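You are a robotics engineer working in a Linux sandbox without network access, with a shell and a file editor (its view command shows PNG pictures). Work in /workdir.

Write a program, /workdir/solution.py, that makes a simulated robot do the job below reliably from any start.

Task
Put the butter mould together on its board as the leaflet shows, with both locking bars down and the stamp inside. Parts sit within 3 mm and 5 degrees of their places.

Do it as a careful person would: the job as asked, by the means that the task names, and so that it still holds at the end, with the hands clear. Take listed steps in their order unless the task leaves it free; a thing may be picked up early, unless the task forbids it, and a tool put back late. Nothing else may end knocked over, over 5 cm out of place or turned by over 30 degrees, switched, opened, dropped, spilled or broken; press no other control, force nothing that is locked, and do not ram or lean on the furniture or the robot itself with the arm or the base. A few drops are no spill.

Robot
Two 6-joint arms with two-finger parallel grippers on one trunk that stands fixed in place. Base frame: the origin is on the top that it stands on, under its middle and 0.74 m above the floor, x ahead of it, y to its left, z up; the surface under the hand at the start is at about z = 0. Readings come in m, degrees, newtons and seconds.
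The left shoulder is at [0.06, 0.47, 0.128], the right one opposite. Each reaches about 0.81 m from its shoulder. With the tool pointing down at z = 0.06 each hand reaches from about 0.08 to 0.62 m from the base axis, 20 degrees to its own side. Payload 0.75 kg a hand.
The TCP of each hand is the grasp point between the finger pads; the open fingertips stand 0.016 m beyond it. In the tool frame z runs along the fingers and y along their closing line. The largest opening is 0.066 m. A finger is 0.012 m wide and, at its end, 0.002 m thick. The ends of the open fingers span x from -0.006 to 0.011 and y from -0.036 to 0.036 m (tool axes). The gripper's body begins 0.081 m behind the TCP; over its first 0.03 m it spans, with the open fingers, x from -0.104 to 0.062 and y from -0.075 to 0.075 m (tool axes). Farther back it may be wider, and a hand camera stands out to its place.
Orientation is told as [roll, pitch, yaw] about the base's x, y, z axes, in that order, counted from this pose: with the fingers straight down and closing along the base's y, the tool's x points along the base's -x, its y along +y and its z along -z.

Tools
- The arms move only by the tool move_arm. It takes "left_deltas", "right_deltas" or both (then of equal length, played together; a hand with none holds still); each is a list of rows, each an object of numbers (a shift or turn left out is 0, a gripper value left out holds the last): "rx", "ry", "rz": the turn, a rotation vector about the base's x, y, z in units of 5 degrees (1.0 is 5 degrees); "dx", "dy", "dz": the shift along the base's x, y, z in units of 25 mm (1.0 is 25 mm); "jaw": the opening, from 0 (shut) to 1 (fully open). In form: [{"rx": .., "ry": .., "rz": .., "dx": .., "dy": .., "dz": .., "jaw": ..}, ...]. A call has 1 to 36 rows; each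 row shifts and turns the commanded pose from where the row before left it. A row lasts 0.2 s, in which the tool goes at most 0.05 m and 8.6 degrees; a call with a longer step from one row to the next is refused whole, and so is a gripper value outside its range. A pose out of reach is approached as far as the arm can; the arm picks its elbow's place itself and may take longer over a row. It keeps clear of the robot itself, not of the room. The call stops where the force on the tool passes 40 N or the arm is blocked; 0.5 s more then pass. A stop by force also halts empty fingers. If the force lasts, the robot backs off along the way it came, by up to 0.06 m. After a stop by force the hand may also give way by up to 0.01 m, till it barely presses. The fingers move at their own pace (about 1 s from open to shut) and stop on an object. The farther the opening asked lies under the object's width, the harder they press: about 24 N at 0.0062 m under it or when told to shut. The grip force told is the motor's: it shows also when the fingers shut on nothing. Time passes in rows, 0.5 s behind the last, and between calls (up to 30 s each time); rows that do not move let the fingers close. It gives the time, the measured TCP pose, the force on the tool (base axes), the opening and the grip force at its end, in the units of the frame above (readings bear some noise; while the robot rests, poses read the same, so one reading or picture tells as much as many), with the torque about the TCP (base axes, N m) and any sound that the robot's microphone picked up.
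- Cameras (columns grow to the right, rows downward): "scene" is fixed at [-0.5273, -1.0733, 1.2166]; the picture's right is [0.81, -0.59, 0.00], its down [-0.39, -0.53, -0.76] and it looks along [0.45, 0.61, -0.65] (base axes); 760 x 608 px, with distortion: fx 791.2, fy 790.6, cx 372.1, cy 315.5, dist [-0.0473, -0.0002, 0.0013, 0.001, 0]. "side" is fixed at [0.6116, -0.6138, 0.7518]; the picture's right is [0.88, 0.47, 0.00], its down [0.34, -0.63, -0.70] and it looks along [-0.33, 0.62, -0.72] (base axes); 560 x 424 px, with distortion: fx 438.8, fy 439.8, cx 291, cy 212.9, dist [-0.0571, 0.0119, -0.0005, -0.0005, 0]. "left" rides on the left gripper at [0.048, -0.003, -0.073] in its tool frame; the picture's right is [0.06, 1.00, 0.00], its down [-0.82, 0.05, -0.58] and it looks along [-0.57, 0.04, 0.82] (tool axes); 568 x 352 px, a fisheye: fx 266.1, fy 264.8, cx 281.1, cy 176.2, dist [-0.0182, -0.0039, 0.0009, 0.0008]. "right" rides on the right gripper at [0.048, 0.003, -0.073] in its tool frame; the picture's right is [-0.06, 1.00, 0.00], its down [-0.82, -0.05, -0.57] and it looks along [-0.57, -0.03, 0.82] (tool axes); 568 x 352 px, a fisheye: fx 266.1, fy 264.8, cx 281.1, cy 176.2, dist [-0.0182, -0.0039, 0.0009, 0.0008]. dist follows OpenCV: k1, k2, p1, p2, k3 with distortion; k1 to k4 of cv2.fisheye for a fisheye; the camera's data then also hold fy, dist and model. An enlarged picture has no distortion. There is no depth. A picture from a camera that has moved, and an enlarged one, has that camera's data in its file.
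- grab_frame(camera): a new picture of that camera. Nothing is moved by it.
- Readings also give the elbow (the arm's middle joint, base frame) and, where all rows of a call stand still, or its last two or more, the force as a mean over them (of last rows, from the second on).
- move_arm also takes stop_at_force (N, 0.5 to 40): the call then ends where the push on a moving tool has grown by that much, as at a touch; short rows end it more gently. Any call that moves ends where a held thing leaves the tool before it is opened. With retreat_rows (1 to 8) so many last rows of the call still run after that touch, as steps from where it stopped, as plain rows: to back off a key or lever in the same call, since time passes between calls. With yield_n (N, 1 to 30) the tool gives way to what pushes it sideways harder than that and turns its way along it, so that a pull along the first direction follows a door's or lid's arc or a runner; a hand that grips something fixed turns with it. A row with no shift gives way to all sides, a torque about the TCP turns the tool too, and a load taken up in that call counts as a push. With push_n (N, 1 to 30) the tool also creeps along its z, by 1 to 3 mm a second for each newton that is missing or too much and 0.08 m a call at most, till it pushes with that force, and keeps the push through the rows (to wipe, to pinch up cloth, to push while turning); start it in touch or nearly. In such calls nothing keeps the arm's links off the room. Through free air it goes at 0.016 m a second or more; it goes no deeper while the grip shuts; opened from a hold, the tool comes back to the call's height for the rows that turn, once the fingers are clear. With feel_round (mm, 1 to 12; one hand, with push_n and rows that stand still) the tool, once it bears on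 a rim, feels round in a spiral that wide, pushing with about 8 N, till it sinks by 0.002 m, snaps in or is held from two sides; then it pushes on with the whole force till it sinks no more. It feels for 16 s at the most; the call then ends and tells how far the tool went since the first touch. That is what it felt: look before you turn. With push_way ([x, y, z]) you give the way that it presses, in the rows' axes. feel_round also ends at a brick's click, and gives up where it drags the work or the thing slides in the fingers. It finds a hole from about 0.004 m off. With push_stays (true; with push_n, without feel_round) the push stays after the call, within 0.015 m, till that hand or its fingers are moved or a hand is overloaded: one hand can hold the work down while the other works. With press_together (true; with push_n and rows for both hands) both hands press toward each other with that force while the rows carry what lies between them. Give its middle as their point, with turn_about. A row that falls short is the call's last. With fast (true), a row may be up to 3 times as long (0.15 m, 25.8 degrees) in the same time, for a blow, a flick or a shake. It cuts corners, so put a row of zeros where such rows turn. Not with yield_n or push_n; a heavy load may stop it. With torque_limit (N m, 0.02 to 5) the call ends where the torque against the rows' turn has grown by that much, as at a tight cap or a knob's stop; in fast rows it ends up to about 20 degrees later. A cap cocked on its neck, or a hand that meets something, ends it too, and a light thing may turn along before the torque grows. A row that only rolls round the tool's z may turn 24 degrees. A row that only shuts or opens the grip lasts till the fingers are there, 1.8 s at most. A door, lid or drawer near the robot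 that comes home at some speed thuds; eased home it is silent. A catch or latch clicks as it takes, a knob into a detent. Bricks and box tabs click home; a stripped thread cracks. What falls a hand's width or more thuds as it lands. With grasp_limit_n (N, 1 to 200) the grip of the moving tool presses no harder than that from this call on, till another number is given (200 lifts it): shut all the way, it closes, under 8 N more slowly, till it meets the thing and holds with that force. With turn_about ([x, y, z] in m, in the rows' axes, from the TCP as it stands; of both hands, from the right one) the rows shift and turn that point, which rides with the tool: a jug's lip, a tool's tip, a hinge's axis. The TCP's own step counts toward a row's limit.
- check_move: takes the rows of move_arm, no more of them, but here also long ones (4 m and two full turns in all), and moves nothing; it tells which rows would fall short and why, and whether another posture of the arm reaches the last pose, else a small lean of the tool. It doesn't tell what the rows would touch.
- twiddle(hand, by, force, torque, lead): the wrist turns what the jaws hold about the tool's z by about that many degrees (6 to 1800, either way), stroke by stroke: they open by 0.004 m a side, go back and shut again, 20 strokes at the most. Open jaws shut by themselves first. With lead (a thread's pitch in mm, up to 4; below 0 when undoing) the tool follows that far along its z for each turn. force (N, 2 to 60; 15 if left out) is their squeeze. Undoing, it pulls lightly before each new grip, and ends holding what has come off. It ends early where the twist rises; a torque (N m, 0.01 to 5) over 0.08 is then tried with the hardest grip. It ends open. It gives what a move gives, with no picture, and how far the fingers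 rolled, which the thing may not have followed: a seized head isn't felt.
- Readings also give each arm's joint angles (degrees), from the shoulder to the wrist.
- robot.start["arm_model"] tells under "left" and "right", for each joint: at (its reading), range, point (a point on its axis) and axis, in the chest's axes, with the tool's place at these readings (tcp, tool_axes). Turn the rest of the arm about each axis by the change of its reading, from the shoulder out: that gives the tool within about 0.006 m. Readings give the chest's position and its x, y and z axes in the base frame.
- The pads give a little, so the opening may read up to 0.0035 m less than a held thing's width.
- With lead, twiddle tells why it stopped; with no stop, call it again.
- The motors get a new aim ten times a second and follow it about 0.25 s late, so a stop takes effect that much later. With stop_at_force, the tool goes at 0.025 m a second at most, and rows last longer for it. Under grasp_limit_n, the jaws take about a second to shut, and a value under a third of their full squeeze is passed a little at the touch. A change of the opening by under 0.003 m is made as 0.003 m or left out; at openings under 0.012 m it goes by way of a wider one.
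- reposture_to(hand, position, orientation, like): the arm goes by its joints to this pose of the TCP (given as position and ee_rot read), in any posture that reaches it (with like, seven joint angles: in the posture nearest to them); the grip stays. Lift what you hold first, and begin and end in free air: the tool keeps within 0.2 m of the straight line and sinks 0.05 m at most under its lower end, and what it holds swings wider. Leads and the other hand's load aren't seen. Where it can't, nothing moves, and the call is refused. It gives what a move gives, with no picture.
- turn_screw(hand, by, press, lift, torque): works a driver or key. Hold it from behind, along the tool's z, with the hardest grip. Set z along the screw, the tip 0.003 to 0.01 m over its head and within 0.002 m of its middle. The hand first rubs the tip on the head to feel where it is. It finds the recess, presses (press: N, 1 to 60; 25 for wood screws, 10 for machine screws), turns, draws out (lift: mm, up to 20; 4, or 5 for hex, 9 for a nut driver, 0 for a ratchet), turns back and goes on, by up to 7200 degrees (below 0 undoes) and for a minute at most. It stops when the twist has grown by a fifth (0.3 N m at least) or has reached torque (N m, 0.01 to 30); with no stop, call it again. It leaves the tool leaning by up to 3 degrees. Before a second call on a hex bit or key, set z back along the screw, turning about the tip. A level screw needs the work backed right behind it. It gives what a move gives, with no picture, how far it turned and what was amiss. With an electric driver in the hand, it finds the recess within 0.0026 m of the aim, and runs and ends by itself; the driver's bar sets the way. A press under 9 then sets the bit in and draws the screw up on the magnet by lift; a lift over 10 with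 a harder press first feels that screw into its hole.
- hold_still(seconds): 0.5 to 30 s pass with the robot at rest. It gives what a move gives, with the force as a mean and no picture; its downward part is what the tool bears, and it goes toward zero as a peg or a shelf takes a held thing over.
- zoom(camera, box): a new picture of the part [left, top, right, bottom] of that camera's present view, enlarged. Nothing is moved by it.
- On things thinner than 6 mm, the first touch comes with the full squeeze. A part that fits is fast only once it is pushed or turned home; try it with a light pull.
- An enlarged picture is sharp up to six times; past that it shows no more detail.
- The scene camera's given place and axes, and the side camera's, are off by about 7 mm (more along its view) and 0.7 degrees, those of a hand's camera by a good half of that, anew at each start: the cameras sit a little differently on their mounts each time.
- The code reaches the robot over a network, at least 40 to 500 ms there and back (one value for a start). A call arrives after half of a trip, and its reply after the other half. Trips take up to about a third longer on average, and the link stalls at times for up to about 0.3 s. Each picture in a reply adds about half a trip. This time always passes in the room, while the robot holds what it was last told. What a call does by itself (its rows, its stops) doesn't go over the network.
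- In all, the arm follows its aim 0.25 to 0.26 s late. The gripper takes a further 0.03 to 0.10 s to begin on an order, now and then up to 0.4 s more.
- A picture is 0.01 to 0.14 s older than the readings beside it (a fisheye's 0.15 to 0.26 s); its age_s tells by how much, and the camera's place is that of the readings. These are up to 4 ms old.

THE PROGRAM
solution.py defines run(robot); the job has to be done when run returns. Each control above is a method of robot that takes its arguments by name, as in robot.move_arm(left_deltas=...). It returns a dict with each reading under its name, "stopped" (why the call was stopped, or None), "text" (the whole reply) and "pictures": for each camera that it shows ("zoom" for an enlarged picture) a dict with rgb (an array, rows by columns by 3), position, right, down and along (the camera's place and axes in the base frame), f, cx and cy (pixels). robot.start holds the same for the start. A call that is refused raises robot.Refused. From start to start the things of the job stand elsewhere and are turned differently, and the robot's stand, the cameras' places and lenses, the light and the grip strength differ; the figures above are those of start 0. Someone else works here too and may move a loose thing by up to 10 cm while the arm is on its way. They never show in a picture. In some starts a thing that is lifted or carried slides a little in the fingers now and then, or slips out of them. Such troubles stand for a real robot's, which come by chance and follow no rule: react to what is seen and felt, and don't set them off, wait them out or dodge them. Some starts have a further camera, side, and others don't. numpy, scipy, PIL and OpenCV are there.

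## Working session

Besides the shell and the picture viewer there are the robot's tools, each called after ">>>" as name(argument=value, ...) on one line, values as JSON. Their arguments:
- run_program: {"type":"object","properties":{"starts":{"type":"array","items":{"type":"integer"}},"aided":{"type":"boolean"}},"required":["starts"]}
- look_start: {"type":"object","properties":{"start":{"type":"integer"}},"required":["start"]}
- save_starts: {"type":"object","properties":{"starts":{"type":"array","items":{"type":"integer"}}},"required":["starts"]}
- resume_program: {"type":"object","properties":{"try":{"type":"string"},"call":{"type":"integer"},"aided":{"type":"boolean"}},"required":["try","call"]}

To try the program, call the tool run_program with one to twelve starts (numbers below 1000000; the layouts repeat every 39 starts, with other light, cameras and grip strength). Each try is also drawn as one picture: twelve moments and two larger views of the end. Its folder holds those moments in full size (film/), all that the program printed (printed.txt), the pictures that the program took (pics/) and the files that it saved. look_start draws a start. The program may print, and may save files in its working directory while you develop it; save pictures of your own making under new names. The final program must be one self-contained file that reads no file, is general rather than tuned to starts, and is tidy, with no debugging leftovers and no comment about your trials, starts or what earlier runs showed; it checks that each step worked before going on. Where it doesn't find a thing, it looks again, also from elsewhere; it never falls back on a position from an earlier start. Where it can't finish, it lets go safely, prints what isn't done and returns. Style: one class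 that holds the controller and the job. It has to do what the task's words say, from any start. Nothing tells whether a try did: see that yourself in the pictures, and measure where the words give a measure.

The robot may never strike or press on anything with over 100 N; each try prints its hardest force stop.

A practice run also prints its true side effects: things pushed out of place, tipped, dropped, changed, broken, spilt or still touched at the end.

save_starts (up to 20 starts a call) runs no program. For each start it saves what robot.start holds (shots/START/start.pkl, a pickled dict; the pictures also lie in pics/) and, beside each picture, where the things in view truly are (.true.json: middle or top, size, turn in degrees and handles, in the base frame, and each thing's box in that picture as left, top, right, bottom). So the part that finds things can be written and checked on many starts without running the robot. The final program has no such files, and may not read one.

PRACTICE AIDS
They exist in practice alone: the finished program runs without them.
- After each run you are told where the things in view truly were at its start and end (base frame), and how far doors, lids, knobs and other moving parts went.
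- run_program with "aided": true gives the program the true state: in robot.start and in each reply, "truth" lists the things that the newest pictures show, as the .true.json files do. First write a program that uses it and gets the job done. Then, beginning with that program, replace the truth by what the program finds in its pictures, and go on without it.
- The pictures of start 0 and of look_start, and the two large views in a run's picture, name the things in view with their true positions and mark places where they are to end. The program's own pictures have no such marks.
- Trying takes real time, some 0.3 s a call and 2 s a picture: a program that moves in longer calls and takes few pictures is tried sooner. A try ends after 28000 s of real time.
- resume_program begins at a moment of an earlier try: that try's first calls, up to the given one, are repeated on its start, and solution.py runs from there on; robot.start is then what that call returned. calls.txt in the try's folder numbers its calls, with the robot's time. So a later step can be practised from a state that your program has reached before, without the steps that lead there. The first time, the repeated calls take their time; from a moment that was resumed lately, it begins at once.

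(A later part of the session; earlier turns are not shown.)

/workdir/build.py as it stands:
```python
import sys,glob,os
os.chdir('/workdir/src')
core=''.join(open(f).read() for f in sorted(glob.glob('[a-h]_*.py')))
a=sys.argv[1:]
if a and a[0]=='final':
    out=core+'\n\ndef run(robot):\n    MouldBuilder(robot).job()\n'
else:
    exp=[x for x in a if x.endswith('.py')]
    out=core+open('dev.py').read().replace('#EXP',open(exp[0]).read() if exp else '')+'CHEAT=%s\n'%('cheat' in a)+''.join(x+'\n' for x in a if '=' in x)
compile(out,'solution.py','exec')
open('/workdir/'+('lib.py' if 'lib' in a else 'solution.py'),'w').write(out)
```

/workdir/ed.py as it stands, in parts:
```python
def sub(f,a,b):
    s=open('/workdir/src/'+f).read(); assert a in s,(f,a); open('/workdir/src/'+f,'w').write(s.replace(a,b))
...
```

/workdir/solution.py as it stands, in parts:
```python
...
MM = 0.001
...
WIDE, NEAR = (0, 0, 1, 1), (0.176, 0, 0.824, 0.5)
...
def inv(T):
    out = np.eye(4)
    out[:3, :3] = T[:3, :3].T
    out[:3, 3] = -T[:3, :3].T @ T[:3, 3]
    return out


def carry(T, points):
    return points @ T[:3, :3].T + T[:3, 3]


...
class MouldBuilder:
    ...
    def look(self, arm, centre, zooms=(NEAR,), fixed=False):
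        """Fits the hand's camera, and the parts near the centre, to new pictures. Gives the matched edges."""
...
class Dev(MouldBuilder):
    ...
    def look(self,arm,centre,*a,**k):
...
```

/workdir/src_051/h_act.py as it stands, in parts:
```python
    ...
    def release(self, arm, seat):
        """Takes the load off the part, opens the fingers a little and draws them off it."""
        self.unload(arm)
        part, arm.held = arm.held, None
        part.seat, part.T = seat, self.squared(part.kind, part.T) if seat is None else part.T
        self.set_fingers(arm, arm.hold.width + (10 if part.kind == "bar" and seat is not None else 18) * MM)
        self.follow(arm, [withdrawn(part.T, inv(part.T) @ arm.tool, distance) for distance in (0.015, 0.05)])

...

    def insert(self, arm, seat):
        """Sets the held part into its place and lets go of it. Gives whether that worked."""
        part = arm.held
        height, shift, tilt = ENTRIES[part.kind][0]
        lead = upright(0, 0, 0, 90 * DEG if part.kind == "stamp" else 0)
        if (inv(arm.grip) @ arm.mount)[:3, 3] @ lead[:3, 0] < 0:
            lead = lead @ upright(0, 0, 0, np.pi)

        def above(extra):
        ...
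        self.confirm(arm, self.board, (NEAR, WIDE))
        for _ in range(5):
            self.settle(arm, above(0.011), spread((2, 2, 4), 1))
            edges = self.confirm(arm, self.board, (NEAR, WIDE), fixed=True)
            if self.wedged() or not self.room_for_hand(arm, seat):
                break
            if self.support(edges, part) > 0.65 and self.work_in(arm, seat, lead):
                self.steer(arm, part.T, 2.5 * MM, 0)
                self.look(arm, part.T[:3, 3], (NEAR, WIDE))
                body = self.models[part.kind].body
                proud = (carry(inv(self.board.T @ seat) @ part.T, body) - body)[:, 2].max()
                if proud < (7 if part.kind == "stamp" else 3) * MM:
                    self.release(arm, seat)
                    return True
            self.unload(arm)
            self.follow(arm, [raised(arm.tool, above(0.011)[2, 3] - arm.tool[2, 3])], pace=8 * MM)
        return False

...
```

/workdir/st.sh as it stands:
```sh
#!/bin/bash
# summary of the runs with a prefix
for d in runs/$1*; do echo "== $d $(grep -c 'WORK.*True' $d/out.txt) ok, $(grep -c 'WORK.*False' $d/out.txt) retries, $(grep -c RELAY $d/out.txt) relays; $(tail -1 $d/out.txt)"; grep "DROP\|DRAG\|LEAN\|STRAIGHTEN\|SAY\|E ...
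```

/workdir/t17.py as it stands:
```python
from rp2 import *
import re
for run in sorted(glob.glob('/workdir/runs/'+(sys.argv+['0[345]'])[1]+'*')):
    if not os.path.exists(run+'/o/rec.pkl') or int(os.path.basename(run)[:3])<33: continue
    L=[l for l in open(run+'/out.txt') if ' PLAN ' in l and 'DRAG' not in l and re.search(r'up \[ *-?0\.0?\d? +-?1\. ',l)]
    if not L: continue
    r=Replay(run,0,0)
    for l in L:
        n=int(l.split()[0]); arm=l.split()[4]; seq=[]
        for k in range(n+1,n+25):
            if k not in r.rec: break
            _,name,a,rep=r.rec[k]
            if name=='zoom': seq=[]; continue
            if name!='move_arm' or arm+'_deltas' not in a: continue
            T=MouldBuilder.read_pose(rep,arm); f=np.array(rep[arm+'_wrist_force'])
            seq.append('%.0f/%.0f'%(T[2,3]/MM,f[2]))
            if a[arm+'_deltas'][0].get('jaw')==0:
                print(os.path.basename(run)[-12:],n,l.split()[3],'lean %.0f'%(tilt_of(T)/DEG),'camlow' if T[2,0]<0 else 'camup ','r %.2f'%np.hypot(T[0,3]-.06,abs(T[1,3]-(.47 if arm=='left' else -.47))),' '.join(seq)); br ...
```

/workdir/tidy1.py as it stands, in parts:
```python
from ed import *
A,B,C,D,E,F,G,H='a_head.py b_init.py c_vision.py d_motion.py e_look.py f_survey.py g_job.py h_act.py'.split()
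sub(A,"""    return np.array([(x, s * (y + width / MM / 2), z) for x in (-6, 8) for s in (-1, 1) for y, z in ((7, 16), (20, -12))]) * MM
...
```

View /workdir/runs/053_start518/o/0101.jpg

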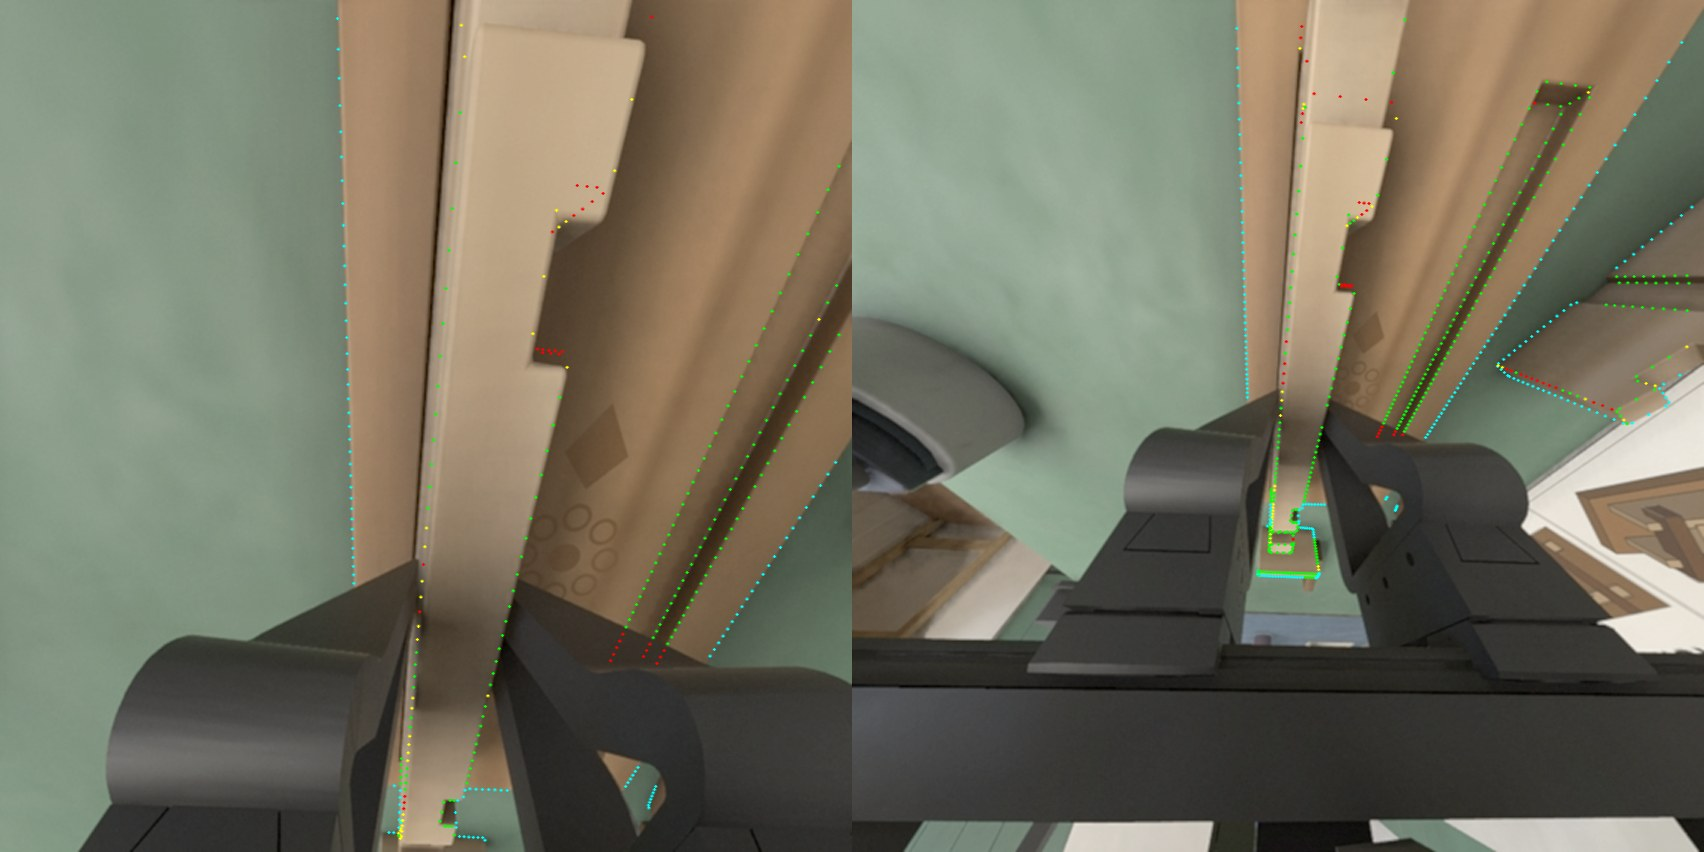

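```bash
cd /workdir; python3 - <<'E'
from ed import *
sub('h_act.py','''                self.look(arm, part.T[:3, 3], (NEAR, WIDE))
                body = self.models[part.kind].body
                proud = (carry(inv(self.board.T @ seat) @ part.T, body) - body)[:, 2].max()
                if proud < (7 if part.kind == "stamp" else 3) * MM:
                    self.release(arm, seat)''','''                if self.seen_home(arm, seat):
                    self.release(arm, seat)''')
sub('h_act.py','''    def insert(self, arm, seat):''','''    def seen_home(self, arm, seat):
        """Whether the held part is down in its place. Where the hand's camera denies it, the fixed ones help."""
        part, body = arm.held, self.models[arm.held.kind].body
        for fixed in (False, True):
            self.look(arm, part.T[:3, 3], (NEAR, WIDE), fixed)
            proud = (carry(inv(self.board.T @ seat) @ part.T, body) - body)[:, 2].max()
            if proud < (7 if part.kind == "stamp" else 3) * MM:
                return True
        return False

    def insert(self, arm, seat):''')
E
awk 'length>120' src/[a-h]_*.py; sed -n '/def insert/,/def set_down/p' src/h_act.py; python3 build.py "RESUME=('053_start518',39)" "SETBACKS=14"; tail -2 solution.py
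```

```text
    def insert(self, arm, seat):
        """Sets the held part into its place and lets go of it. Gives whether that worked."""
        part = arm.held
        height, shift, tilt = ENTRIES[part.kind][0]
        lead = upright(0, 0, 0, 90 * DEG if part.kind == "stamp" else 0)
        if (inv(arm.grip) @ arm.mount)[:3, 3] @ lead[:3, 0] < 0:
            lead = lead @ upright(0, 0, 0, np.pi)

        def above(extra):
            start = lead @ pose((shift * MM, 0, height * MM + extra), (0, tilt * DEG, 0)) @ inv(lead)
            return self.true_seat(part, seat) @ start @ inv(arm.grip)

        self.travel(arm, above(0.03))
        self.confirm(arm, self.board, (NEAR, WIDE))
        for _ in range(5):
            self.settle(arm, above(0.011), spread((2, 2, 4), 1))
            edges = self.confirm(arm, self.board, (NEAR, WIDE), fixed=True)
            if self.wedged() or not self.room_for_hand(arm, seat):
                break
            if self.support(edges, part) > 0.65 and self.work_in(arm, seat, lead):
                self.steer(arm, part.T, 2.5 * MM, 0)
                if self.seen_home(arm, seat):
                    self.release(arm, seat)
                    return True
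            self.unload(arm)
            self.follow(arm, [raised(arm.tool, above(0.011)[2, 3] - arm.tool[2, 3])], pace=8 * MM)
        return False

    def set_down(self, arm, goal):
RESUME=('053_start518',39)
SETBACKS=14
```

>>> resume_program(try="053_start518", call=39)

```text
start 518: the program ran to its end; ended at 666 s after 543 calls; force stops 0; side effects: none; picture: runs/054_start518/film.png
truly, at the start (base frame, m): mould board middle [0.293, 0.048, 0.011], turned -86.0 degrees; grooved mould side middle [0.37, 0.433, 0.03], turned 13.0 degrees; mould end middle [0.163, -0.197, 0.026], turned -84.0 degrees; notched locking bar middle [0.411, -0.082, 0.014], turned 14.0 degrees; grooved mould side middle [0.442, 0.164, 0.03], turned 67.0 degrees; mould end middle [0.286, -0.169, 0.026], turned -89.0 degrees; notched locking bar middle [0.337, -0.256, 0.014], turned 7.0 degrees; butter stamp middle [0.088, 0.285, 0.042], turned 102.0 degrees; mould leaflet middle [0.622, -0.013, 0.133], turned -89.0 degrees
truly, at the end (base frame, m): mould board middle [0.294, 0.049, 0.011], turned -86.0 degrees; grooved mould side middle [0.255, 0.046, 0.044], turned -86.0 degrees; mould end middle [0.289, 0.105, 0.048], turned 94.0 degrees; notched locking bar middle [0.288, 0.132, 0.07], turned 94.0 degrees; grooved mould side middle [0.332, 0.052, 0.044], turned 94.0 degrees; mould end middle [0.297, -0.007, 0.048], turned -86.0 degrees; notched locking bar middle [0.299, -0.034, 0.07], turned -86.0 degrees; butter stamp middle [0.293, 0.051, 0.064], turned 94.0 degrees
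Looking again: the end slipped out of the fingers.
Looking again: the end slipped out of the fingers.
Looking again: the end slipped out of the fingers.
Looking again: the bar slipped out of the fingers.
The mould is put together.
```

```bash
cd /workdir; grep -v " step" runs/054_start518/out.txt | head -16 | cut -c1-170; ./st.sh 054; python3 t17.py 054
```

```text
  39    0 PLAN side left lean 0>0 up [0. 0. 1.] [ 0.  0. 41.] from [0.373 0.438] to [0.259 0.05  0.014] 
  43    3   look l 2 d [ -0.03   0.42  -0.12 | -0.02   0.11  -0.06]  bo1.00 si1.00
  45    5   look l 1 d [ -0.02   0.02   0.11 | -0.00  -0.01  -0.00]  si1.00
  50   12   look l 2 d [  0.00   0.00   0.00 |  0.00   0.00   0.00] grip [ -0.22   1.84  -0.10 |  0.02   0.03  -0.02] si*0.96
  54   23   look l 2 d [ -9.68   5.95  -1.87 |  0.72   0.20  -0.07] grip [  0.11  -0.01   0.06 |  0.15  -0.06   0.01] ba0.96 en0.90 bo0.99 si0.99 si*0.92
  59   30   look l 4 d [ -0.62   0.11  -0.32 | -0.04  -0.16   0.06] grip [ -0.10  -0.05   0.02 | -0.06   0.11   0.01] ba1.00 en0.90 bo0.99 si0.98 si*0.96
  75   57 WORK side True calls 16
  78   62   look l 2 d [  0.06   0.13   0.30 |  0.06   0.07   0.02] grip [ -2.85  -0.60   2.15 | -0.01   1.35   0.21] ba1.00 en0.98 bo0.97 si*0.82 si0.97
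  82   67   look l 4 d [ -0.06  -0.09  -0.14 |  0.00  -0.10   0.06] grip [  2.42   0.59  -1.85 | -0.06  -0.84  -0.30] ba1.00 en0.98 bo0.97 si*0.96 si0.99
  82   67 RELEASE [  0.50   0.57   0.08 |  0.04   0.05  -0.00] [-0.7  2.9 10.2] board [297.8  51.4]
  87   73   look l 2 d [  0.11   0.07  -0.11 | -0.00   0.01  -0.01]  ba1.00 en0.96 bo0.95 si0.99 si0.99
  87   73 PLAN side left lean 0>0 up [ 0. -0.  1.] [ 0.  0. 41.] from [0.447 0.167] to [0.336 0.054 0.014] 
  91   77   look l 2 d [  4.17  -4.38   1.13 |  0.31  -0.26   0.12]  ba0.98 bo0.97 si1.00 si0.97
  93   80   look l 1 d [  0.28   0.04   0.03 |  0.00  -0.05   0.02]  ba0.98 bo1.00 si0.99 si0.17
  98   86   look l 2 d [  0.14   0.08   0.15 |  0.12  -0.05   0.00] grip [ -0.36   0.09   0.28 |  0.07   0.03  -0.01] ba0.94 bo0.95 si0.93 si*0.96
 102   92   look l 2 d [ -4.45   1.99  -0.98 | -0.29   0.56  -0.13] grip [ -0.06   0.05  -0.04 |  0.04   0.09  -0.03] ba0.00 bo0.91 si0.90 si*0.90
== runs/054_start518 7 ok, 0 retries, 3 relays;  582  803 END sim 665.800 robot wall 754.404
 149  147 SAY Looking again: the end slipped out of the fingers.
 177  189 SAY Looking again: the end slipped out of the fingers.
 254  303 SAY Looking again: the end slipped out of the fingers.
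 372  485 SAY Looking again: the bar slipped out of the fingers.
```

```bash
cd /workdir; ls runs | tail -2; cp -r src src_054; ls runs/036_start327/o/state_519.pkl && python3 build.py "RESUME=('036_start327',519)" "SETBACKS=14"; tail -2 solution.py
```

```text
053_start518
054_start518
runs/036_start327/o/state_519.pkl
RESUME=('036_start327',519)
SETBACKS=14
```

>>> resume_program(try="036_start327", call=519)

```text
start 327: the program ran to its end; ended at 955 s after 203 calls; force stops 0; side effects: none; picture: runs/055_start327/film.png
truly, at the start (base frame, m): mould board middle [0.213, 0.04, 0.011], turned -175.0 degrees; grooved mould side middle [0.124, 0.236, 0.03], turned -72.0 degrees; mould end middle [0.119, -0.192, 0.026], turned -101.0 degrees; notched locking bar middle [0.209, -0.151, 0.014], turned 9.0 degrees; grooved mould side middle [0.275, 0.254, 0.03], turned 81.0 degrees; mould end middle [0.313, -0.231, 0.026], turned -75.0 degrees; notched locking bar middle [0.301, -0.317, 0.014], turned 38.0 degrees; butter stamp middle [0.385, 0.181, 0.042], turned -90.0 degrees; mould leaflet middle [0.584, -0.022, 0.133], turned -92.0 degrees
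truly, at the end (base frame, m): mould board middle [0.213, 0.039, 0.011], turned -175.0 degrees; grooved mould side middle [0.215, 0.001, 0.044], turned 5.0 degrees; mould end middle [0.268, 0.043, 0.048], turned -175.0 degrees; notched locking bar middle [0.129, 0.032, 0.07], turned -175.0 degrees; grooved mould side middle [0.209, 0.077, 0.044], turned -175.0 degrees; mould end middle [0.157, 0.034, 0.048], turned 5.0 degrees; notched locking bar middle [0.295, 0.046, 0.07], turned -175.0 degrees; butter stamp middle [0.212, 0.039, 0.064], turned -176.0 degrees
Looking again: the bar slipped out of the fingers.
Looking again: the bar slipped out of the fingers.
The mould is put together.
```

```bash
cd /workdir; ./st.sh 055; python3 t17.py 055
```

```text
== runs/055_start327 2 ok, 0 retries, 2 relays;  722  367 END sim 954.800 robot wall 322.209
 573  127 SAY Looking again: the bar slipped out of the fingers.
 604  179 SAY Looking again: the bar slipped out of the fingers.
055_start327 519 bar lean 33 camlow r 0.27 16/10 16/12
```

```bash
cd /workdir; python3 build.py final; awk 'length>120' solution.py; python3 -m py_compile solution.py && echo ok; grep -c -i -E "open\(|pickle|truth|imwrite|debug|trial" solution.py; diff sol_final_b.py solution.py | grep -c '^[<>]'; cp solution.py sol_final_c.py; md5sum solution.py; ls runs | grep -c -E 'start(519|52[0-9]|53[0-9]|54[0-5])$'
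```

```text
ok
0
20
a5f5638752e24a44199417f3aaa73f98  solution.py
0
```

>>> run_program(starts=[519,520,521,522,523,524,525,526,527,528,529,530])

```text
start 519: the program ran to its end; ended at 726 s after 483 calls; force stops 0; side effects: none; picture: runs/056_start519/film.png
truly, at the start (base frame, m): mould board middle [0.253, 0.022, 0.011], turned 152.0 degrees; grooved mould side middle [0.185, 0.225, 0.03], turned -168.0 degrees; mould end middle [0.128, -0.18, 0.026], turned -54.0 degrees; notched locking bar middle [0.426, 0.033, 0.014], turned 2.0 degrees; grooved mould side middle [0.332, 0.36, 0.03], turned 99.0 degrees; mould end middle [0.225, -0.299, 0.026], turned -110.0 degrees; notched locking bar middle [0.325, -0.185, 0.014], turned -13.0 degrees; butter stamp middle [0.436, 0.206, 0.042], turned 146.0 degrees; mould leaflet middle [0.622, 0.003, 0.133], turned -88.0 degrees
truly, at the end (base frame, m): mould board middle [0.252, 0.023, 0.011], turned 152.0 degrees; grooved mould side middle [0.234, -0.011, 0.044], turned -28.0 degrees; mould end middle [0.302, -0.003, 0.048], turned -28.0 degrees; notched locking bar middle [0.178, 0.062, 0.07], turned -28.0 degrees; grooved mould side middle [0.269, 0.056, 0.044], turned 152.0 degrees; mould end middle [0.203, 0.049, 0.048], turned 152.0 degrees; notched locking bar middle [0.325, -0.017, 0.07], turned -28.0 degrees; butter stamp middle [0.251, 0.024, 0.064], turned 152.0 degrees
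Looking again: the end slipped out of the fingers.
Looking again: the stamp is not where it was.
The mould is put together.

start 520: the program ran to its end; ended at 554 s after 413 calls; force stops 0; side effects: none; picture: runs/056_start520/film.png
truly, at the start (base frame, m): mould board middle [0.277, 0.032, 0.011], turned 172.0 degrees; grooved mould side middle [0.256, 0.458, 0.03], turned -64.0 degrees; mould end middle [0.256, -0.112, 0.026], turned -111.0 degrees; notched locking bar middle [0.38, -0.141, 0.014], turned 109.0 degrees; grooved mould side middle [0.243, 0.217, 0.03], turned 16.0 degrees; mould end middle [0.151, -0.098, 0.026], turned -97.0 degrees; notched locking bar middle [0.117, -0.321, 0.014], turned 108.0 degrees; butter stamp middle [0.501, 0.283, 0.042], turned 135.0 degrees; mould leaflet middle [0.578, -0.048, 0.133], turned -84.0 degrees
truly, at the end (base frame, m): mould board middle [0.275, 0.033, 0.011], turned 172.0 degrees; grooved mould side middle [0.269, -0.004, 0.044], turned -8.0 degrees; mould end middle [0.219, 0.042, 0.048], turned -8.0 degrees; notched locking bar middle [0.193, 0.045, 0.07], turned 172.0 degrees; grooved mould side middle [0.28, 0.071, 0.044], turned 172.0 degrees; mould end middle [0.33, 0.025, 0.048], turned -8.0 degrees; notched locking bar middle [0.356, 0.021, 0.07], turned -8.0 degrees; butter stamp middle [0.274, 0.034, 0.064], turned -8.0 degrees
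Looking again: the bar is not where it was.
The mould is put together.

start 521: the program ran to its end; ended at 567 s after 392 calls; force stops 0; side effects: none; picture: runs/056_start521/film.png
truly, at the start (base frame, m): mould board middle [0.195, 0.005, 0.011], turned 1.0 degrees; grooved mould side middle [0.279, 0.355, 0.03], turned -59.0 degrees; mould end middle [0.134, -0.159, 0.026], turned -91.0 degrees; notched locking bar middle [0.414, -0.219, 0.014], turned 87.0 degrees; grooved mould side middle [0.305, 0.172, 0.03], turned 171.0 degrees; mould end middle [0.128, -0.206, 0.026], turned -107.0 degrees; notched locking bar middle [0.393, -0.036, 0.014], turned -30.0 degrees; butter stamp middle [0.423, 0.341, 0.042], turned 11.0 degrees; mould leaflet middle [0.622, -0.02, 0.133], turned -88.0 degrees
truly, at the end (base frame, m): mould board middle [0.194, 0.004, 0.011], turned 2.0 degrees; grooved mould side middle [0.195, -0.034, 0.044], turned 2.0 degrees; mould end middle [0.249, 0.007, 0.048], turned 2.0 degrees; notched locking bar middle [0.111, 0.003, 0.07], turned -178.0 degrees; grooved mould side middle [0.193, 0.043, 0.044], turned -178.0 degrees; mould end middle [0.138, 0.004, 0.048], turned -178.0 degrees; notched locking bar middle [0.277, 0.007, 0.07], turned 2.0 degrees; butter stamp middle [0.193, 0.006, 0.064], turned 2.0 degrees
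The mould is put together.

start 522: the program ran to its end; ended at 524 s after 382 calls; force stops 0; side effects: none; picture: runs/056_start522/film.png
truly, at the start (base frame, m): mould board middle [0.213, 0.04, 0.011], turned -175.0 degrees; grooved mould side middle [0.124, 0.236, 0.03], turned -72.0 degrees; mould end middle [0.119, -0.192, 0.026], turned -101.0 degrees; notched locking bar middle [0.209, -0.151, 0.014], turned 9.0 degrees; grooved mould side middle [0.275, 0.254, 0.03], turned 81.0 degrees; mould end middle [0.313, -0.231, 0.026], turned -75.0 degrees; notched locking bar middle [0.301, -0.317, 0.014], turned 38.0 degrees; butter stamp middle [0.385, 0.181, 0.042], turned -90.0 degrees; mould leaflet middle [0.584, -0.022, 0.133], turned -92.0 degrees
truly, at the end (base frame, m): mould board middle [0.212, 0.041, 0.011], turned -175.0 degrees; grooved mould side middle [0.215, 0.003, 0.044], turned 5.0 degrees; mould end middle [0.267, 0.046, 0.048], turned -175.0 degrees; notched locking bar middle [0.129, 0.033, 0.07], turned 5.0 degrees; grooved mould side middle [0.209, 0.078, 0.044], turned -175.0 degrees; mould end middle [0.155, 0.036, 0.048], turned 5.0 degrees; notched locking bar middle [0.294, 0.047, 0.07], turned -175.0 degrees; butter stamp middle [0.211, 0.041, 0.064], turned -175.0 degrees
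The mould is put together.

start 523: the program ran to its end; ended at 1043 s after 897 calls; force stops 0; side effects: none; picture: runs/056_start523/film.png
truly, at the start (base frame, m): mould board middle [0.435, 0.142, 0.011], turned -91.0 degrees; grooved mould side middle [0.222, 0.39, 0.03], turned 88.0 degrees; mould end middle [0.223, -0.157, 0.026], turned -112.0 degrees; notched locking bar middle [0.27, -0.012, 0.014], turned 127.0 degrees; grooved mould side middle [0.148, 0.071, 0.03], turned -77.0 degrees; mould end middle [0.358, -0.208, 0.026], turned -78.0 degrees; notched locking bar middle [0.38, -0.332, 0.014], turned -78.0 degrees; butter stamp middle [0.333, 0.377, 0.042], turned 78.0 degrees; mould leaflet middle [0.63, -0.009, 0.133], turned -91.0 degrees
truly, at the end (base frame, m): mould board middle [0.435, 0.143, 0.011], turned -91.0 degrees; grooved mould side middle [0.473, 0.142, 0.044], turned 89.0 degrees; mould end middle [0.436, 0.2, 0.048], turned 89.0 degrees; notched locking bar middle [0.437, 0.226, 0.07], turned -91.0 degrees; grooved mould side middle [0.397, 0.144, 0.044], turned -91.0 degrees; mould end middle [0.434, 0.087, 0.048], turned -91.0 degrees; notched locking bar middle [0.434, 0.06, 0.07], turned -91.0 degrees; butter stamp middle [0.435, 0.144, 0.064], turned 89.0 degrees
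Looking again: the end slipped out of the fingers.
Looking again: the end is not where it was.
Looking again: the end slipped out of the fingers.
Looking again: the bar slipped out of the fingers.
Looking again: the bar slipped out of the fingers.
Looking again: the bar slipped out of the fingers.
Looking again: the bar slipped out of the fingers.
Looking again: the bar slipped out of the fingers.
The mould is put together.

start 524: the program ran to its end; ended at 471 s after 393 calls; force stops 0; side effects: none; picture: runs/056_start524/film.png
truly, at the start (base frame, m): mould board middle [0.233, 0.021, 0.011], turned -15.0 degrees; grooved mould side middle [0.325, 0.32, 0.03], turned -106.0 degrees; mould end middle [0.237, -0.156, 0.026], turned -89.0 degrees; notched locking bar middle [0.33, -0.263, 0.014], turned -165.0 degrees; grooved mould side middle [0.186, 0.233, 0.03], turned -111.0 degrees; mould end middle [0.16, -0.214, 0.026], turned -101.0 degrees; notched locking bar middle [0.455, 0.0, 0.014], turned -151.0 degrees; butter stamp middle [0.489, 0.262, 0.042], turned 164.0 degrees; mould leaflet middle [0.632, -0.082, 0.133], turned -94.0 degrees
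truly, at the end (base frame, m): mould board middle [0.231, 0.019, 0.011], turned -15.0 degrees; grooved mould side middle [0.241, 0.056, 0.044], turned 165.0 degrees; mould end middle [0.177, 0.034, 0.048], turned -15.0 degrees; notched locking bar middle [0.151, 0.04, 0.07], turned 165.0 degrees; grooved mould side middle [0.221, -0.017, 0.044], turned -15.0 degrees; mould end middle [0.286, 0.005, 0.048], turned -15.0 degrees; notched locking bar middle [0.311, -0.002, 0.07], turned 165.0 degrees; butter stamp middle [0.23, 0.021, 0.064], turned 165.0 degrees
The mould is put together.

start 525: the program ran to its end; ended at 423 s after 379 calls; force stops 0; side effects: none; picture: runs/056_start525/film.png
truly, at the start (base frame, m): mould board middle [0.215, -0.025, 0.011], turned -59.0 degrees; grooved mould side middle [0.337, 0.202, 0.03], turned 159.0 degrees; mould end middle [0.238, -0.203, 0.026], turned -112.0 degrees; notched locking bar middle [0.414, 0.027, 0.014], turned 67.0 degrees; grooved mould side middle [0.148, 0.257, 0.03], turned 74.0 degrees; mould end middle [0.159, -0.269, 0.026], turned -97.0 degrees; notched locking bar middle [0.43, -0.288, 0.014], turned -152.0 degrees; butter stamp middle [0.51, 0.331, 0.042], turned 175.0 degrees; mould leaflet middle [0.62, -0.08, 0.133], turned -86.0 degrees
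truly, at the end (base frame, m): mould board middle [0.214, -0.024, 0.011], turned -60.0 degrees; grooved mould side middle [0.246, -0.004, 0.044], turned 120.0 degrees; mould end middle [0.185, 0.024, 0.048], turned 120.0 degrees; notched locking bar middle [0.171, 0.048, 0.07], turned -60.0 degrees; grooved mould side middle [0.181, -0.043, 0.044], turned -59.0 degrees; mould end middle [0.242, -0.072, 0.048], turned -60.0 degrees; notched locking bar middle [0.256, -0.095, 0.07], turned -59.0 degrees; butter stamp middle [0.213, -0.023, 0.064], turned 120.0 degrees
The mould is put together.

start 526: the program ran to its end; ended at 611 s after 434 calls; force stops 0; side effects: none; picture: runs/056_start526/film.png
truly, at the start (base frame, m): mould board middle [0.312, -0.012, 0.011], turned -2.0 degrees; grooved mould side middle [0.336, 0.237, 0.03], turned -78.0 degrees; mould end middle [0.111, -0.171, 0.026], turned -123.0 degrees; notched locking bar middle [0.202, -0.177, 0.014], turned 24.0 degrees; grooved mould side middle [0.146, 0.211, 0.03], turned 79.0 degrees; mould end middle [0.223, -0.3, 0.026], turned -77.0 degrees; notched locking bar middle [0.396, -0.358, 0.014], turned -145.0 degrees; butter stamp middle [0.474, 0.164, 0.042], turned -153.0 degrees; mould leaflet middle [0.618, -0.157, 0.133], turned -99.0 degrees
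truly, at the end (base frame, m): mould board middle [0.309, -0.011, 0.011], turned -2.0 degrees; grooved mould side middle [0.308, -0.05, 0.044], turned -2.0 degrees; mould end middle [0.365, -0.013, 0.048], turned 178.0 degrees; notched locking bar middle [0.226, -0.008, 0.07], turned -2.0 degrees; grooved mould side middle [0.311, 0.027, 0.044], turned 178.0 degrees; mould end middle [0.253, -0.009, 0.048], turned -2.0 degrees; notched locking bar middle [0.392, -0.015, 0.07], turned -2.0 degrees; butter stamp middle [0.308, -0.012, 0.064], turned 178.0 degrees
Looking again: the side slipped out of the fingers.
Looking again: the bar is not where it was.
The mould is put together.

start 527: the program ran to its end; ended at 776 s after 657 calls; force stops 0; side effects: none; picture: runs/056_start527/film.png
truly, at the start (base frame, m): mould board middle [0.29, 0.093, 0.011], turned -89.0 degrees; grooved mould side middle [0.313, 0.325, 0.03], turned 4.0 degrees; mould end middle [0.237, -0.076, 0.026], turned -57.0 degrees; notched locking bar middle [0.453, -0.073, 0.014], turned -28.0 degrees; grooved mould side middle [0.417, 0.161, 0.03], turned -107.0 degrees; mould end middle [0.28, -0.22, 0.026], turned -84.0 degrees; notched locking bar middle [0.413, -0.257, 0.014], turned 95.0 degrees; butter stamp middle [0.088, 0.156, 0.042], turned -78.0 degrees; mould leaflet middle [0.623, -0.06, 0.133], turned -87.0 degrees
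truly, at the end (base frame, m): mould board middle [0.289, 0.094, 0.011], turned -89.0 degrees; grooved mould side middle [0.327, 0.095, 0.044], turned 91.0 degrees; mould end middle [0.289, 0.038, 0.048], turned -90.0 degrees; notched locking bar middle [0.288, 0.178, 0.07], turned 90.0 degrees; grooved mould side middle [0.251, 0.094, 0.044], turned -89.0 degrees; mould end middle [0.288, 0.151, 0.048], turned 91.0 degrees; notched locking bar middle [0.291, 0.011, 0.07], turned 91.0 degrees; butter stamp middle [0.288, 0.095, 0.064], turned -90.0 degrees
Looking again: the side slipped out of the fingers.
Looking again: the side slipped out of the fingers.
Looking again: the side slipped out of the fingers.
Looking again: the stamp is not where it was.
Looking again: the stamp slipped out of the fingers.
The mould is put together.

start 528: the program ran to its end; ended at 428 s after 389 calls; force stops 0; side effects: none; picture: runs/056_start528/film.png
truly, at the start (base frame, m): mould board middle [0.147, -0.053, 0.011], turned -85.0 degrees; grooved mould side middle [0.174, 0.189, 0.03], turned 13.0 degrees; mould end middle [0.08, -0.257, 0.026], turned -96.0 degrees; notched locking bar middle [0.325, -0.174, 0.014], turned -128.0 degrees; grooved mould side middle [0.296, 0.038, 0.03], turned 89.0 degrees; mould end middle [0.058, -0.316, 0.026], turned -81.0 degrees; notched locking bar middle [0.296, -0.301, 0.014], turned 109.0 degrees; butter stamp middle [0.213, 0.311, 0.042], turned 100.0 degrees; mould leaflet middle [0.537, -0.137, 0.133], turned -89.0 degrees
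truly, at the end (base frame, m): mould board middle [0.147, -0.053, 0.011], turned -85.0 degrees; grooved mould side middle [0.109, -0.057, 0.044], turned -85.0 degrees; mould end middle [0.152, -0.11, 0.048], turned -85.0 degrees; notched locking bar middle [0.139, 0.029, 0.07], turned -85.0 degrees; grooved mould side middle [0.184, -0.05, 0.044], turned 95.0 degrees; mould end middle [0.142, 0.002, 0.048], turned 95.0 degrees; notched locking bar middle [0.153, -0.136, 0.07], turned 95.0 degrees; butter stamp middle [0.146, -0.055, 0.064], turned 95.0 degrees
The mould is put together.

start 529: the program ran to its end; ended at 736 s after 490 calls; force stops 0; side effects: none; picture: runs/056_start529/film.png
truly, at the start (base frame, m): mould board middle [0.253, 0.001, 0.011], turned -109.0 degrees; grooved mould side middle [0.2, 0.245, 0.03], turned 35.0 degrees; mould end middle [0.143, -0.176, 0.026], turned -104.0 degrees; notched locking bar middle [0.412, -0.114, 0.014], turned -6.0 degrees; grooved mould side middle [0.339, 0.306, 0.03], turned 87.0 degrees; mould end middle [0.261, -0.177, 0.026], turned -95.0 degrees; notched locking bar middle [0.275, -0.349, 0.014], turned 122.0 degrees; butter stamp middle [0.451, 0.279, 0.042], turned -134.0 degrees; mould leaflet middle [0.613, -0.057, 0.133], turned -93.0 degrees
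truly, at the end (base frame, m): mould board middle [0.254, 0.003, 0.011], turned -109.0 degrees; grooved mould side middle [0.217, 0.015, 0.044], turned -109.0 degrees; mould end middle [0.235, -0.05, 0.048], turned -109.0 degrees; notched locking bar middle [0.281, 0.082, 0.07], turned 71.0 degrees; grooved mould side middle [0.289, -0.009, 0.044], turned 71.0 degrees; mould end middle [0.271, 0.057, 0.048], turned -109.0 degrees; notched locking bar middle [0.227, -0.076, 0.07], turned 71.0 degrees; butter stamp middle [0.253, 0.003, 0.064], turned -109.0 degrees
The mould is put together.

start 530: the program ran to its end; ended at 488 s after 410 calls; force stops 0; side effects: none; picture: runs/056_start530/film.png
truly, at the start (base frame, m): mould board middle [0.237, -0.139, 0.011], turned 160.0 degrees; grooved mould side middle [0.155, 0.281, 0.03], turned -10.0 degrees; mould end middle [0.17, -0.315, 0.026], turned -73.0 degrees; notched locking bar middle [0.426, -0.464, 0.014], turned -37.0 degrees; grooved mould side middle [0.289, 0.098, 0.03], turned 67.0 degrees; mould end middle [0.303, -0.322, 0.026], turned -69.0 degrees; notched locking bar middle [0.469, -0.354, 0.014], turned -94.0 degrees; butter stamp middle [0.435, 0.192, 0.042], turned -122.0 degrees; mould leaflet middle [0.586, -0.112, 0.133], turned -87.0 degrees
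truly, at the end (base frame, m): mould board middle [0.236, -0.142, 0.011], turned 160.0 degrees; grooved mould side middle [0.249, -0.107, 0.044], turned 160.0 degrees; mould end middle [0.288, -0.161, 0.048], turned -20.0 degrees; notched locking bar middle [0.157, -0.114, 0.07], turned -20.0 degrees; grooved mould side middle [0.222, -0.178, 0.044], turned -20.0 degrees; mould end middle [0.183, -0.123, 0.048], turned -20.0 degrees; notched locking bar middle [0.313, -0.171, 0.07], turned 160.0 degrees; butter stamp middle [0.235, -0.144, 0.064], turned -20.0 degrees
The mould is put together.
```

```bash
cd /workdir; md5sum solution.py runs/056_start523/solution.py; cat > fin.py <<'E'
import numpy as np
# board, side, end, bar, side, end, bar, stamp: x, y (mm), turn (deg), as reported at the end
R={519:"252 23 152;234 -11 -28;302 -3 -28;178 62 -28;269 56 152;203 49 152;325 -17 -28;251 24 152",
520:"275 33 172;269 -4 -8;219 42 -8;193 45 172;280 71 172;330 25 -8;356 21 -8;274 34 -8",
521:"194 4 2;195 -34 2;249 7 2;111 3 -178;193 43 -178;138 4 -178;277 7 2;193 6 2",
522:"212 41 -175;215 3 5;267 46 -175;129 33 5;209 78 -175;155 36 5;294 47 -175;211 41 -175",
523:"435 143 -91;473 142 89;436 200 89;437 226 -91;397 144 -91;434 87 -91;434 60 -91;435 144 89",
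524:"231 19 -15;241 56 165;177 34 -15;151 40 165;221 -17 -15;286 5 -15;311 -2 165;230 21 165",
525:"214 -24 -60;246 -4 120;185 24 120;171 48 -60;181 -43 -59;242 -72 -60;256 -95 -59;213 -23 120",
526:"309 -11 -2;308 -50 -2;365 -13 178;226 -8 -2;311 27 178;253 -9 -2;392 -15 -2;308 -12 178",
527:"289 94 -89;327 95 91;289 38 -90;288 178 90;251 94 -89;288 151 91;291 11 91;288 95 -90",
528:"147 -53 -85;109 -57 -85;152 -110 -85;139 29 -85;184 -50 95;142 2 95;153 -136 95;146 -55 95",
529:"254 3 -109;217 15 -109;235 -50 -109;281 82 71;289 -9 71;271 57 -109;227 -76 71;253 3 -109",
530:"236 -142 160;249 -107 160;288 -161 -20;157 -114 -20;222 -178 -20;183 -123 -20;313 -171 160;235 -144 -20"}
N=[(0,38),(56,0),(83,0)]*2+[(0,0)]
for s,t in R.items():
    P=np.array([list(map(float,p.split())) for p in t.split(';')]); a=np.radians(P[0,2])
    L=(P[1:,:2]-P[0,:2])@np.array([[np.cos(a),-np.sin(a)],[np.sin(a),np.cos(a)]])
    d=np.linalg.norm(np.abs(L)-N,axis=1); turn=np.abs((P[1:,2]-P[0,2]+90)%180-90)
    grooves=all(np.cos(np.radians(P[k,2]-P[0,2]))*L[k-1,1]<0 for k in(1,4))
    print(s,'worst %.1f mm %.0f deg'%(d.max(),turn.max()),'stamp %.1f'%d[-1],'grooves inward',grooves,'pairs opposite',all((L[k]@L[k+3])<0 for k in range(3)))
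E
python3 fin.py; grep -c slipped runs/056_start*/printed.txt | tr '\n' ' '
```

```text
a5f5638752e24a44199417f3aaa73f98  solution.py
a5f5638752e24a44199417f3aaa73f98  runs/056_start523/solution.py
519 worst 1.4 mm 0 deg stamp 1.4 grooves inward True pairs opposite True
520 worst 1.4 mm 0 deg stamp 1.4 grooves inward True pairs opposite True
521 worst 2.2 mm 0 deg stamp 2.2 grooves inward True pairs opposite True
522 worst 1.4 mm 0 deg stamp 1.0 grooves inward True pairs opposite True
523 worst 1.0 mm 0 deg stamp 1.0 grooves inward True pairs opposite True
524 worst 2.2 mm 0 deg stamp 2.2 grooves inward True pairs opposite True
525 worst 1.5 mm 1 deg stamp 1.4 grooves inward True pairs opposite True
526 worst 1.4 mm 0 deg stamp 1.4 grooves inward True pairs opposite True
527 worst 1.4 mm 1 deg stamp 1.4 grooves inward True pairs opposite True
528 worst 2.2 mm 0 deg stamp 2.2 grooves inward True pairs opposite True
529 worst 1.6 mm 0 deg stamp 1.0 grooves inward True pairs opposite True
530 worst 2.2 mm 0 deg stamp 2.2 grooves inward True pairs opposite True
runs/056_start519/printed.txt:1 runs/056_start520/printed.txt:0 runs/056_start521/printed.txt:0 runs/056_start522/printed.txt:0 runs/056_start523/printed.txt:7 runs/056_start524/printed.txt:0 runs/056_start525/printed.txt:0 runs/056_start526/printed.txt:1 runs/056_start527/printed.txt:4 runs/056_start528/printed.txt:0 runs/056_start529/printed.txt:0 runs/056_start530/printed.txt:0 
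```

View /workdir/runs/056_start523/film.png

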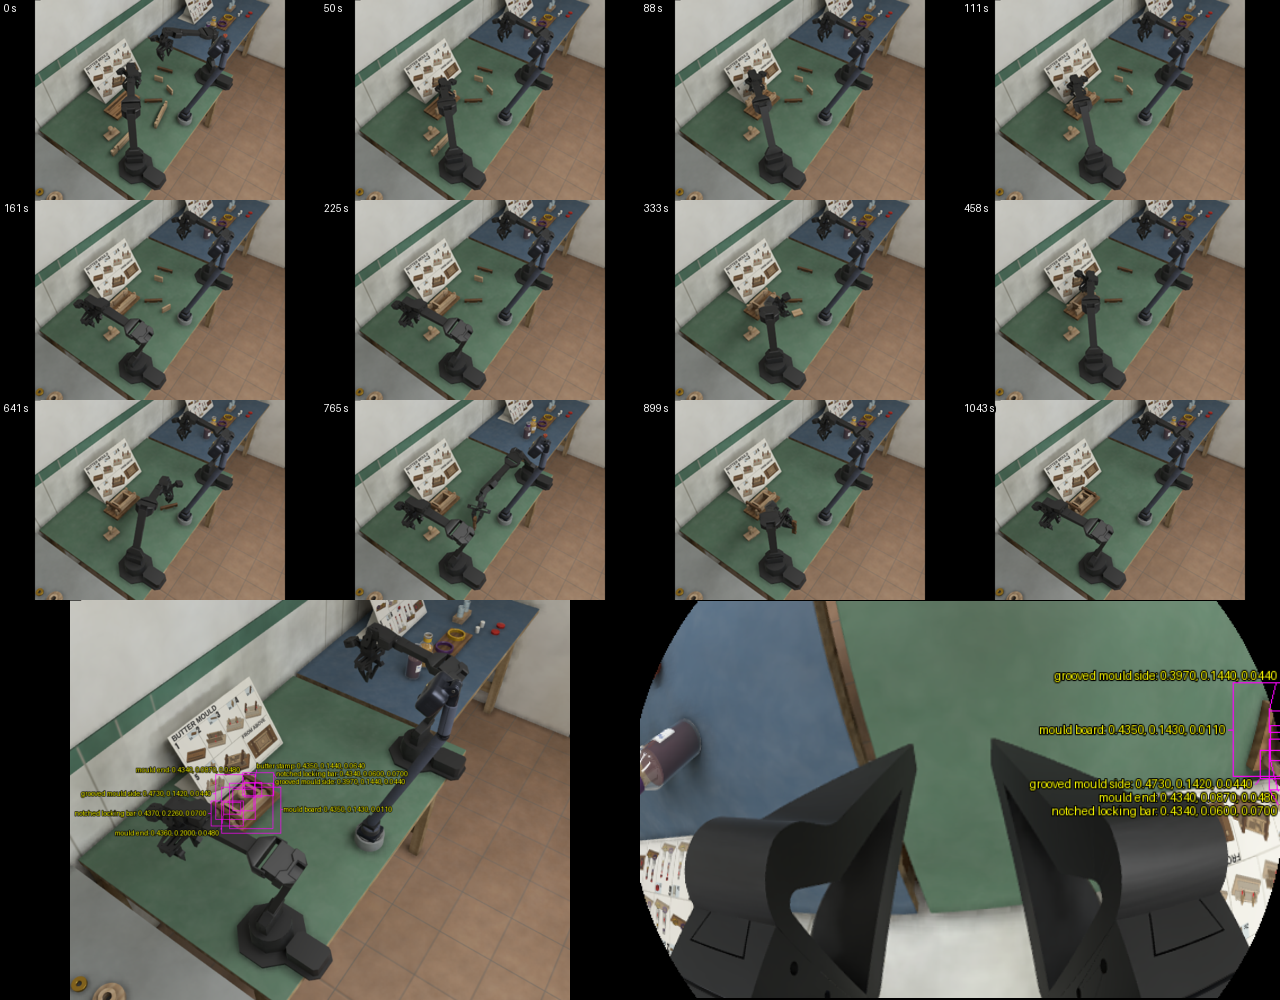

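```bash
cd /workdir && md5sum solution.py sol_final_c.py && python3 -m py_compile solution.py && echo compiled && wc -l solution.py && grep -nE "^(class|def|import|from) " solution.py && echo "--- file access / truth use:" && (grep -nE "open\(|pickle|imread|imwrite|np\.load|np\.save|truth" solution.py || echo none)
```

```text
a5f5638752e24a44199417f3aaa73f98  solution.py
a5f5638752e24a44199417f3aaa73f98  sol_final_c.py
compiled
1615 solution.py
7:import itertools
8:import re
9:from types import SimpleNamespace
11:import cv2
12:import numpy as np
13:from scipy.spatial.transform import Rotation
87:class Record(SimpleNamespace):
92:def pose(xyz=(0, 0, 0), turn=(0, 0, 0)):
100:def upright(x, y, z, yaw):
104:def yaw_of(T):
108:def inv(T):
115:def carry(T, points):
119:def carry_each(poses, points):
124:def gap(A, B):
130:def twist(A, B):
135:def twisted(T, move):
141:def raised(T, height):
145:def tilt_of(T, axis=2):
150:def off_down(T):
155:def withdrawn(T, grip, distance):
160:def spread(shift, turn):
165:def unit(v):
169:def lattice(*axes):
173:def finger_points(width=16 * MM):
179:def box_points(low, high, step):
183:def without(things, others):
187:def share_of(mask, region):
191:def sample(image, uv, outside=0.0):
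199:def camera_pose(picture):
209:class MouldBuilder:
1614:def run(robot):
--- file access / truth use:
none
```

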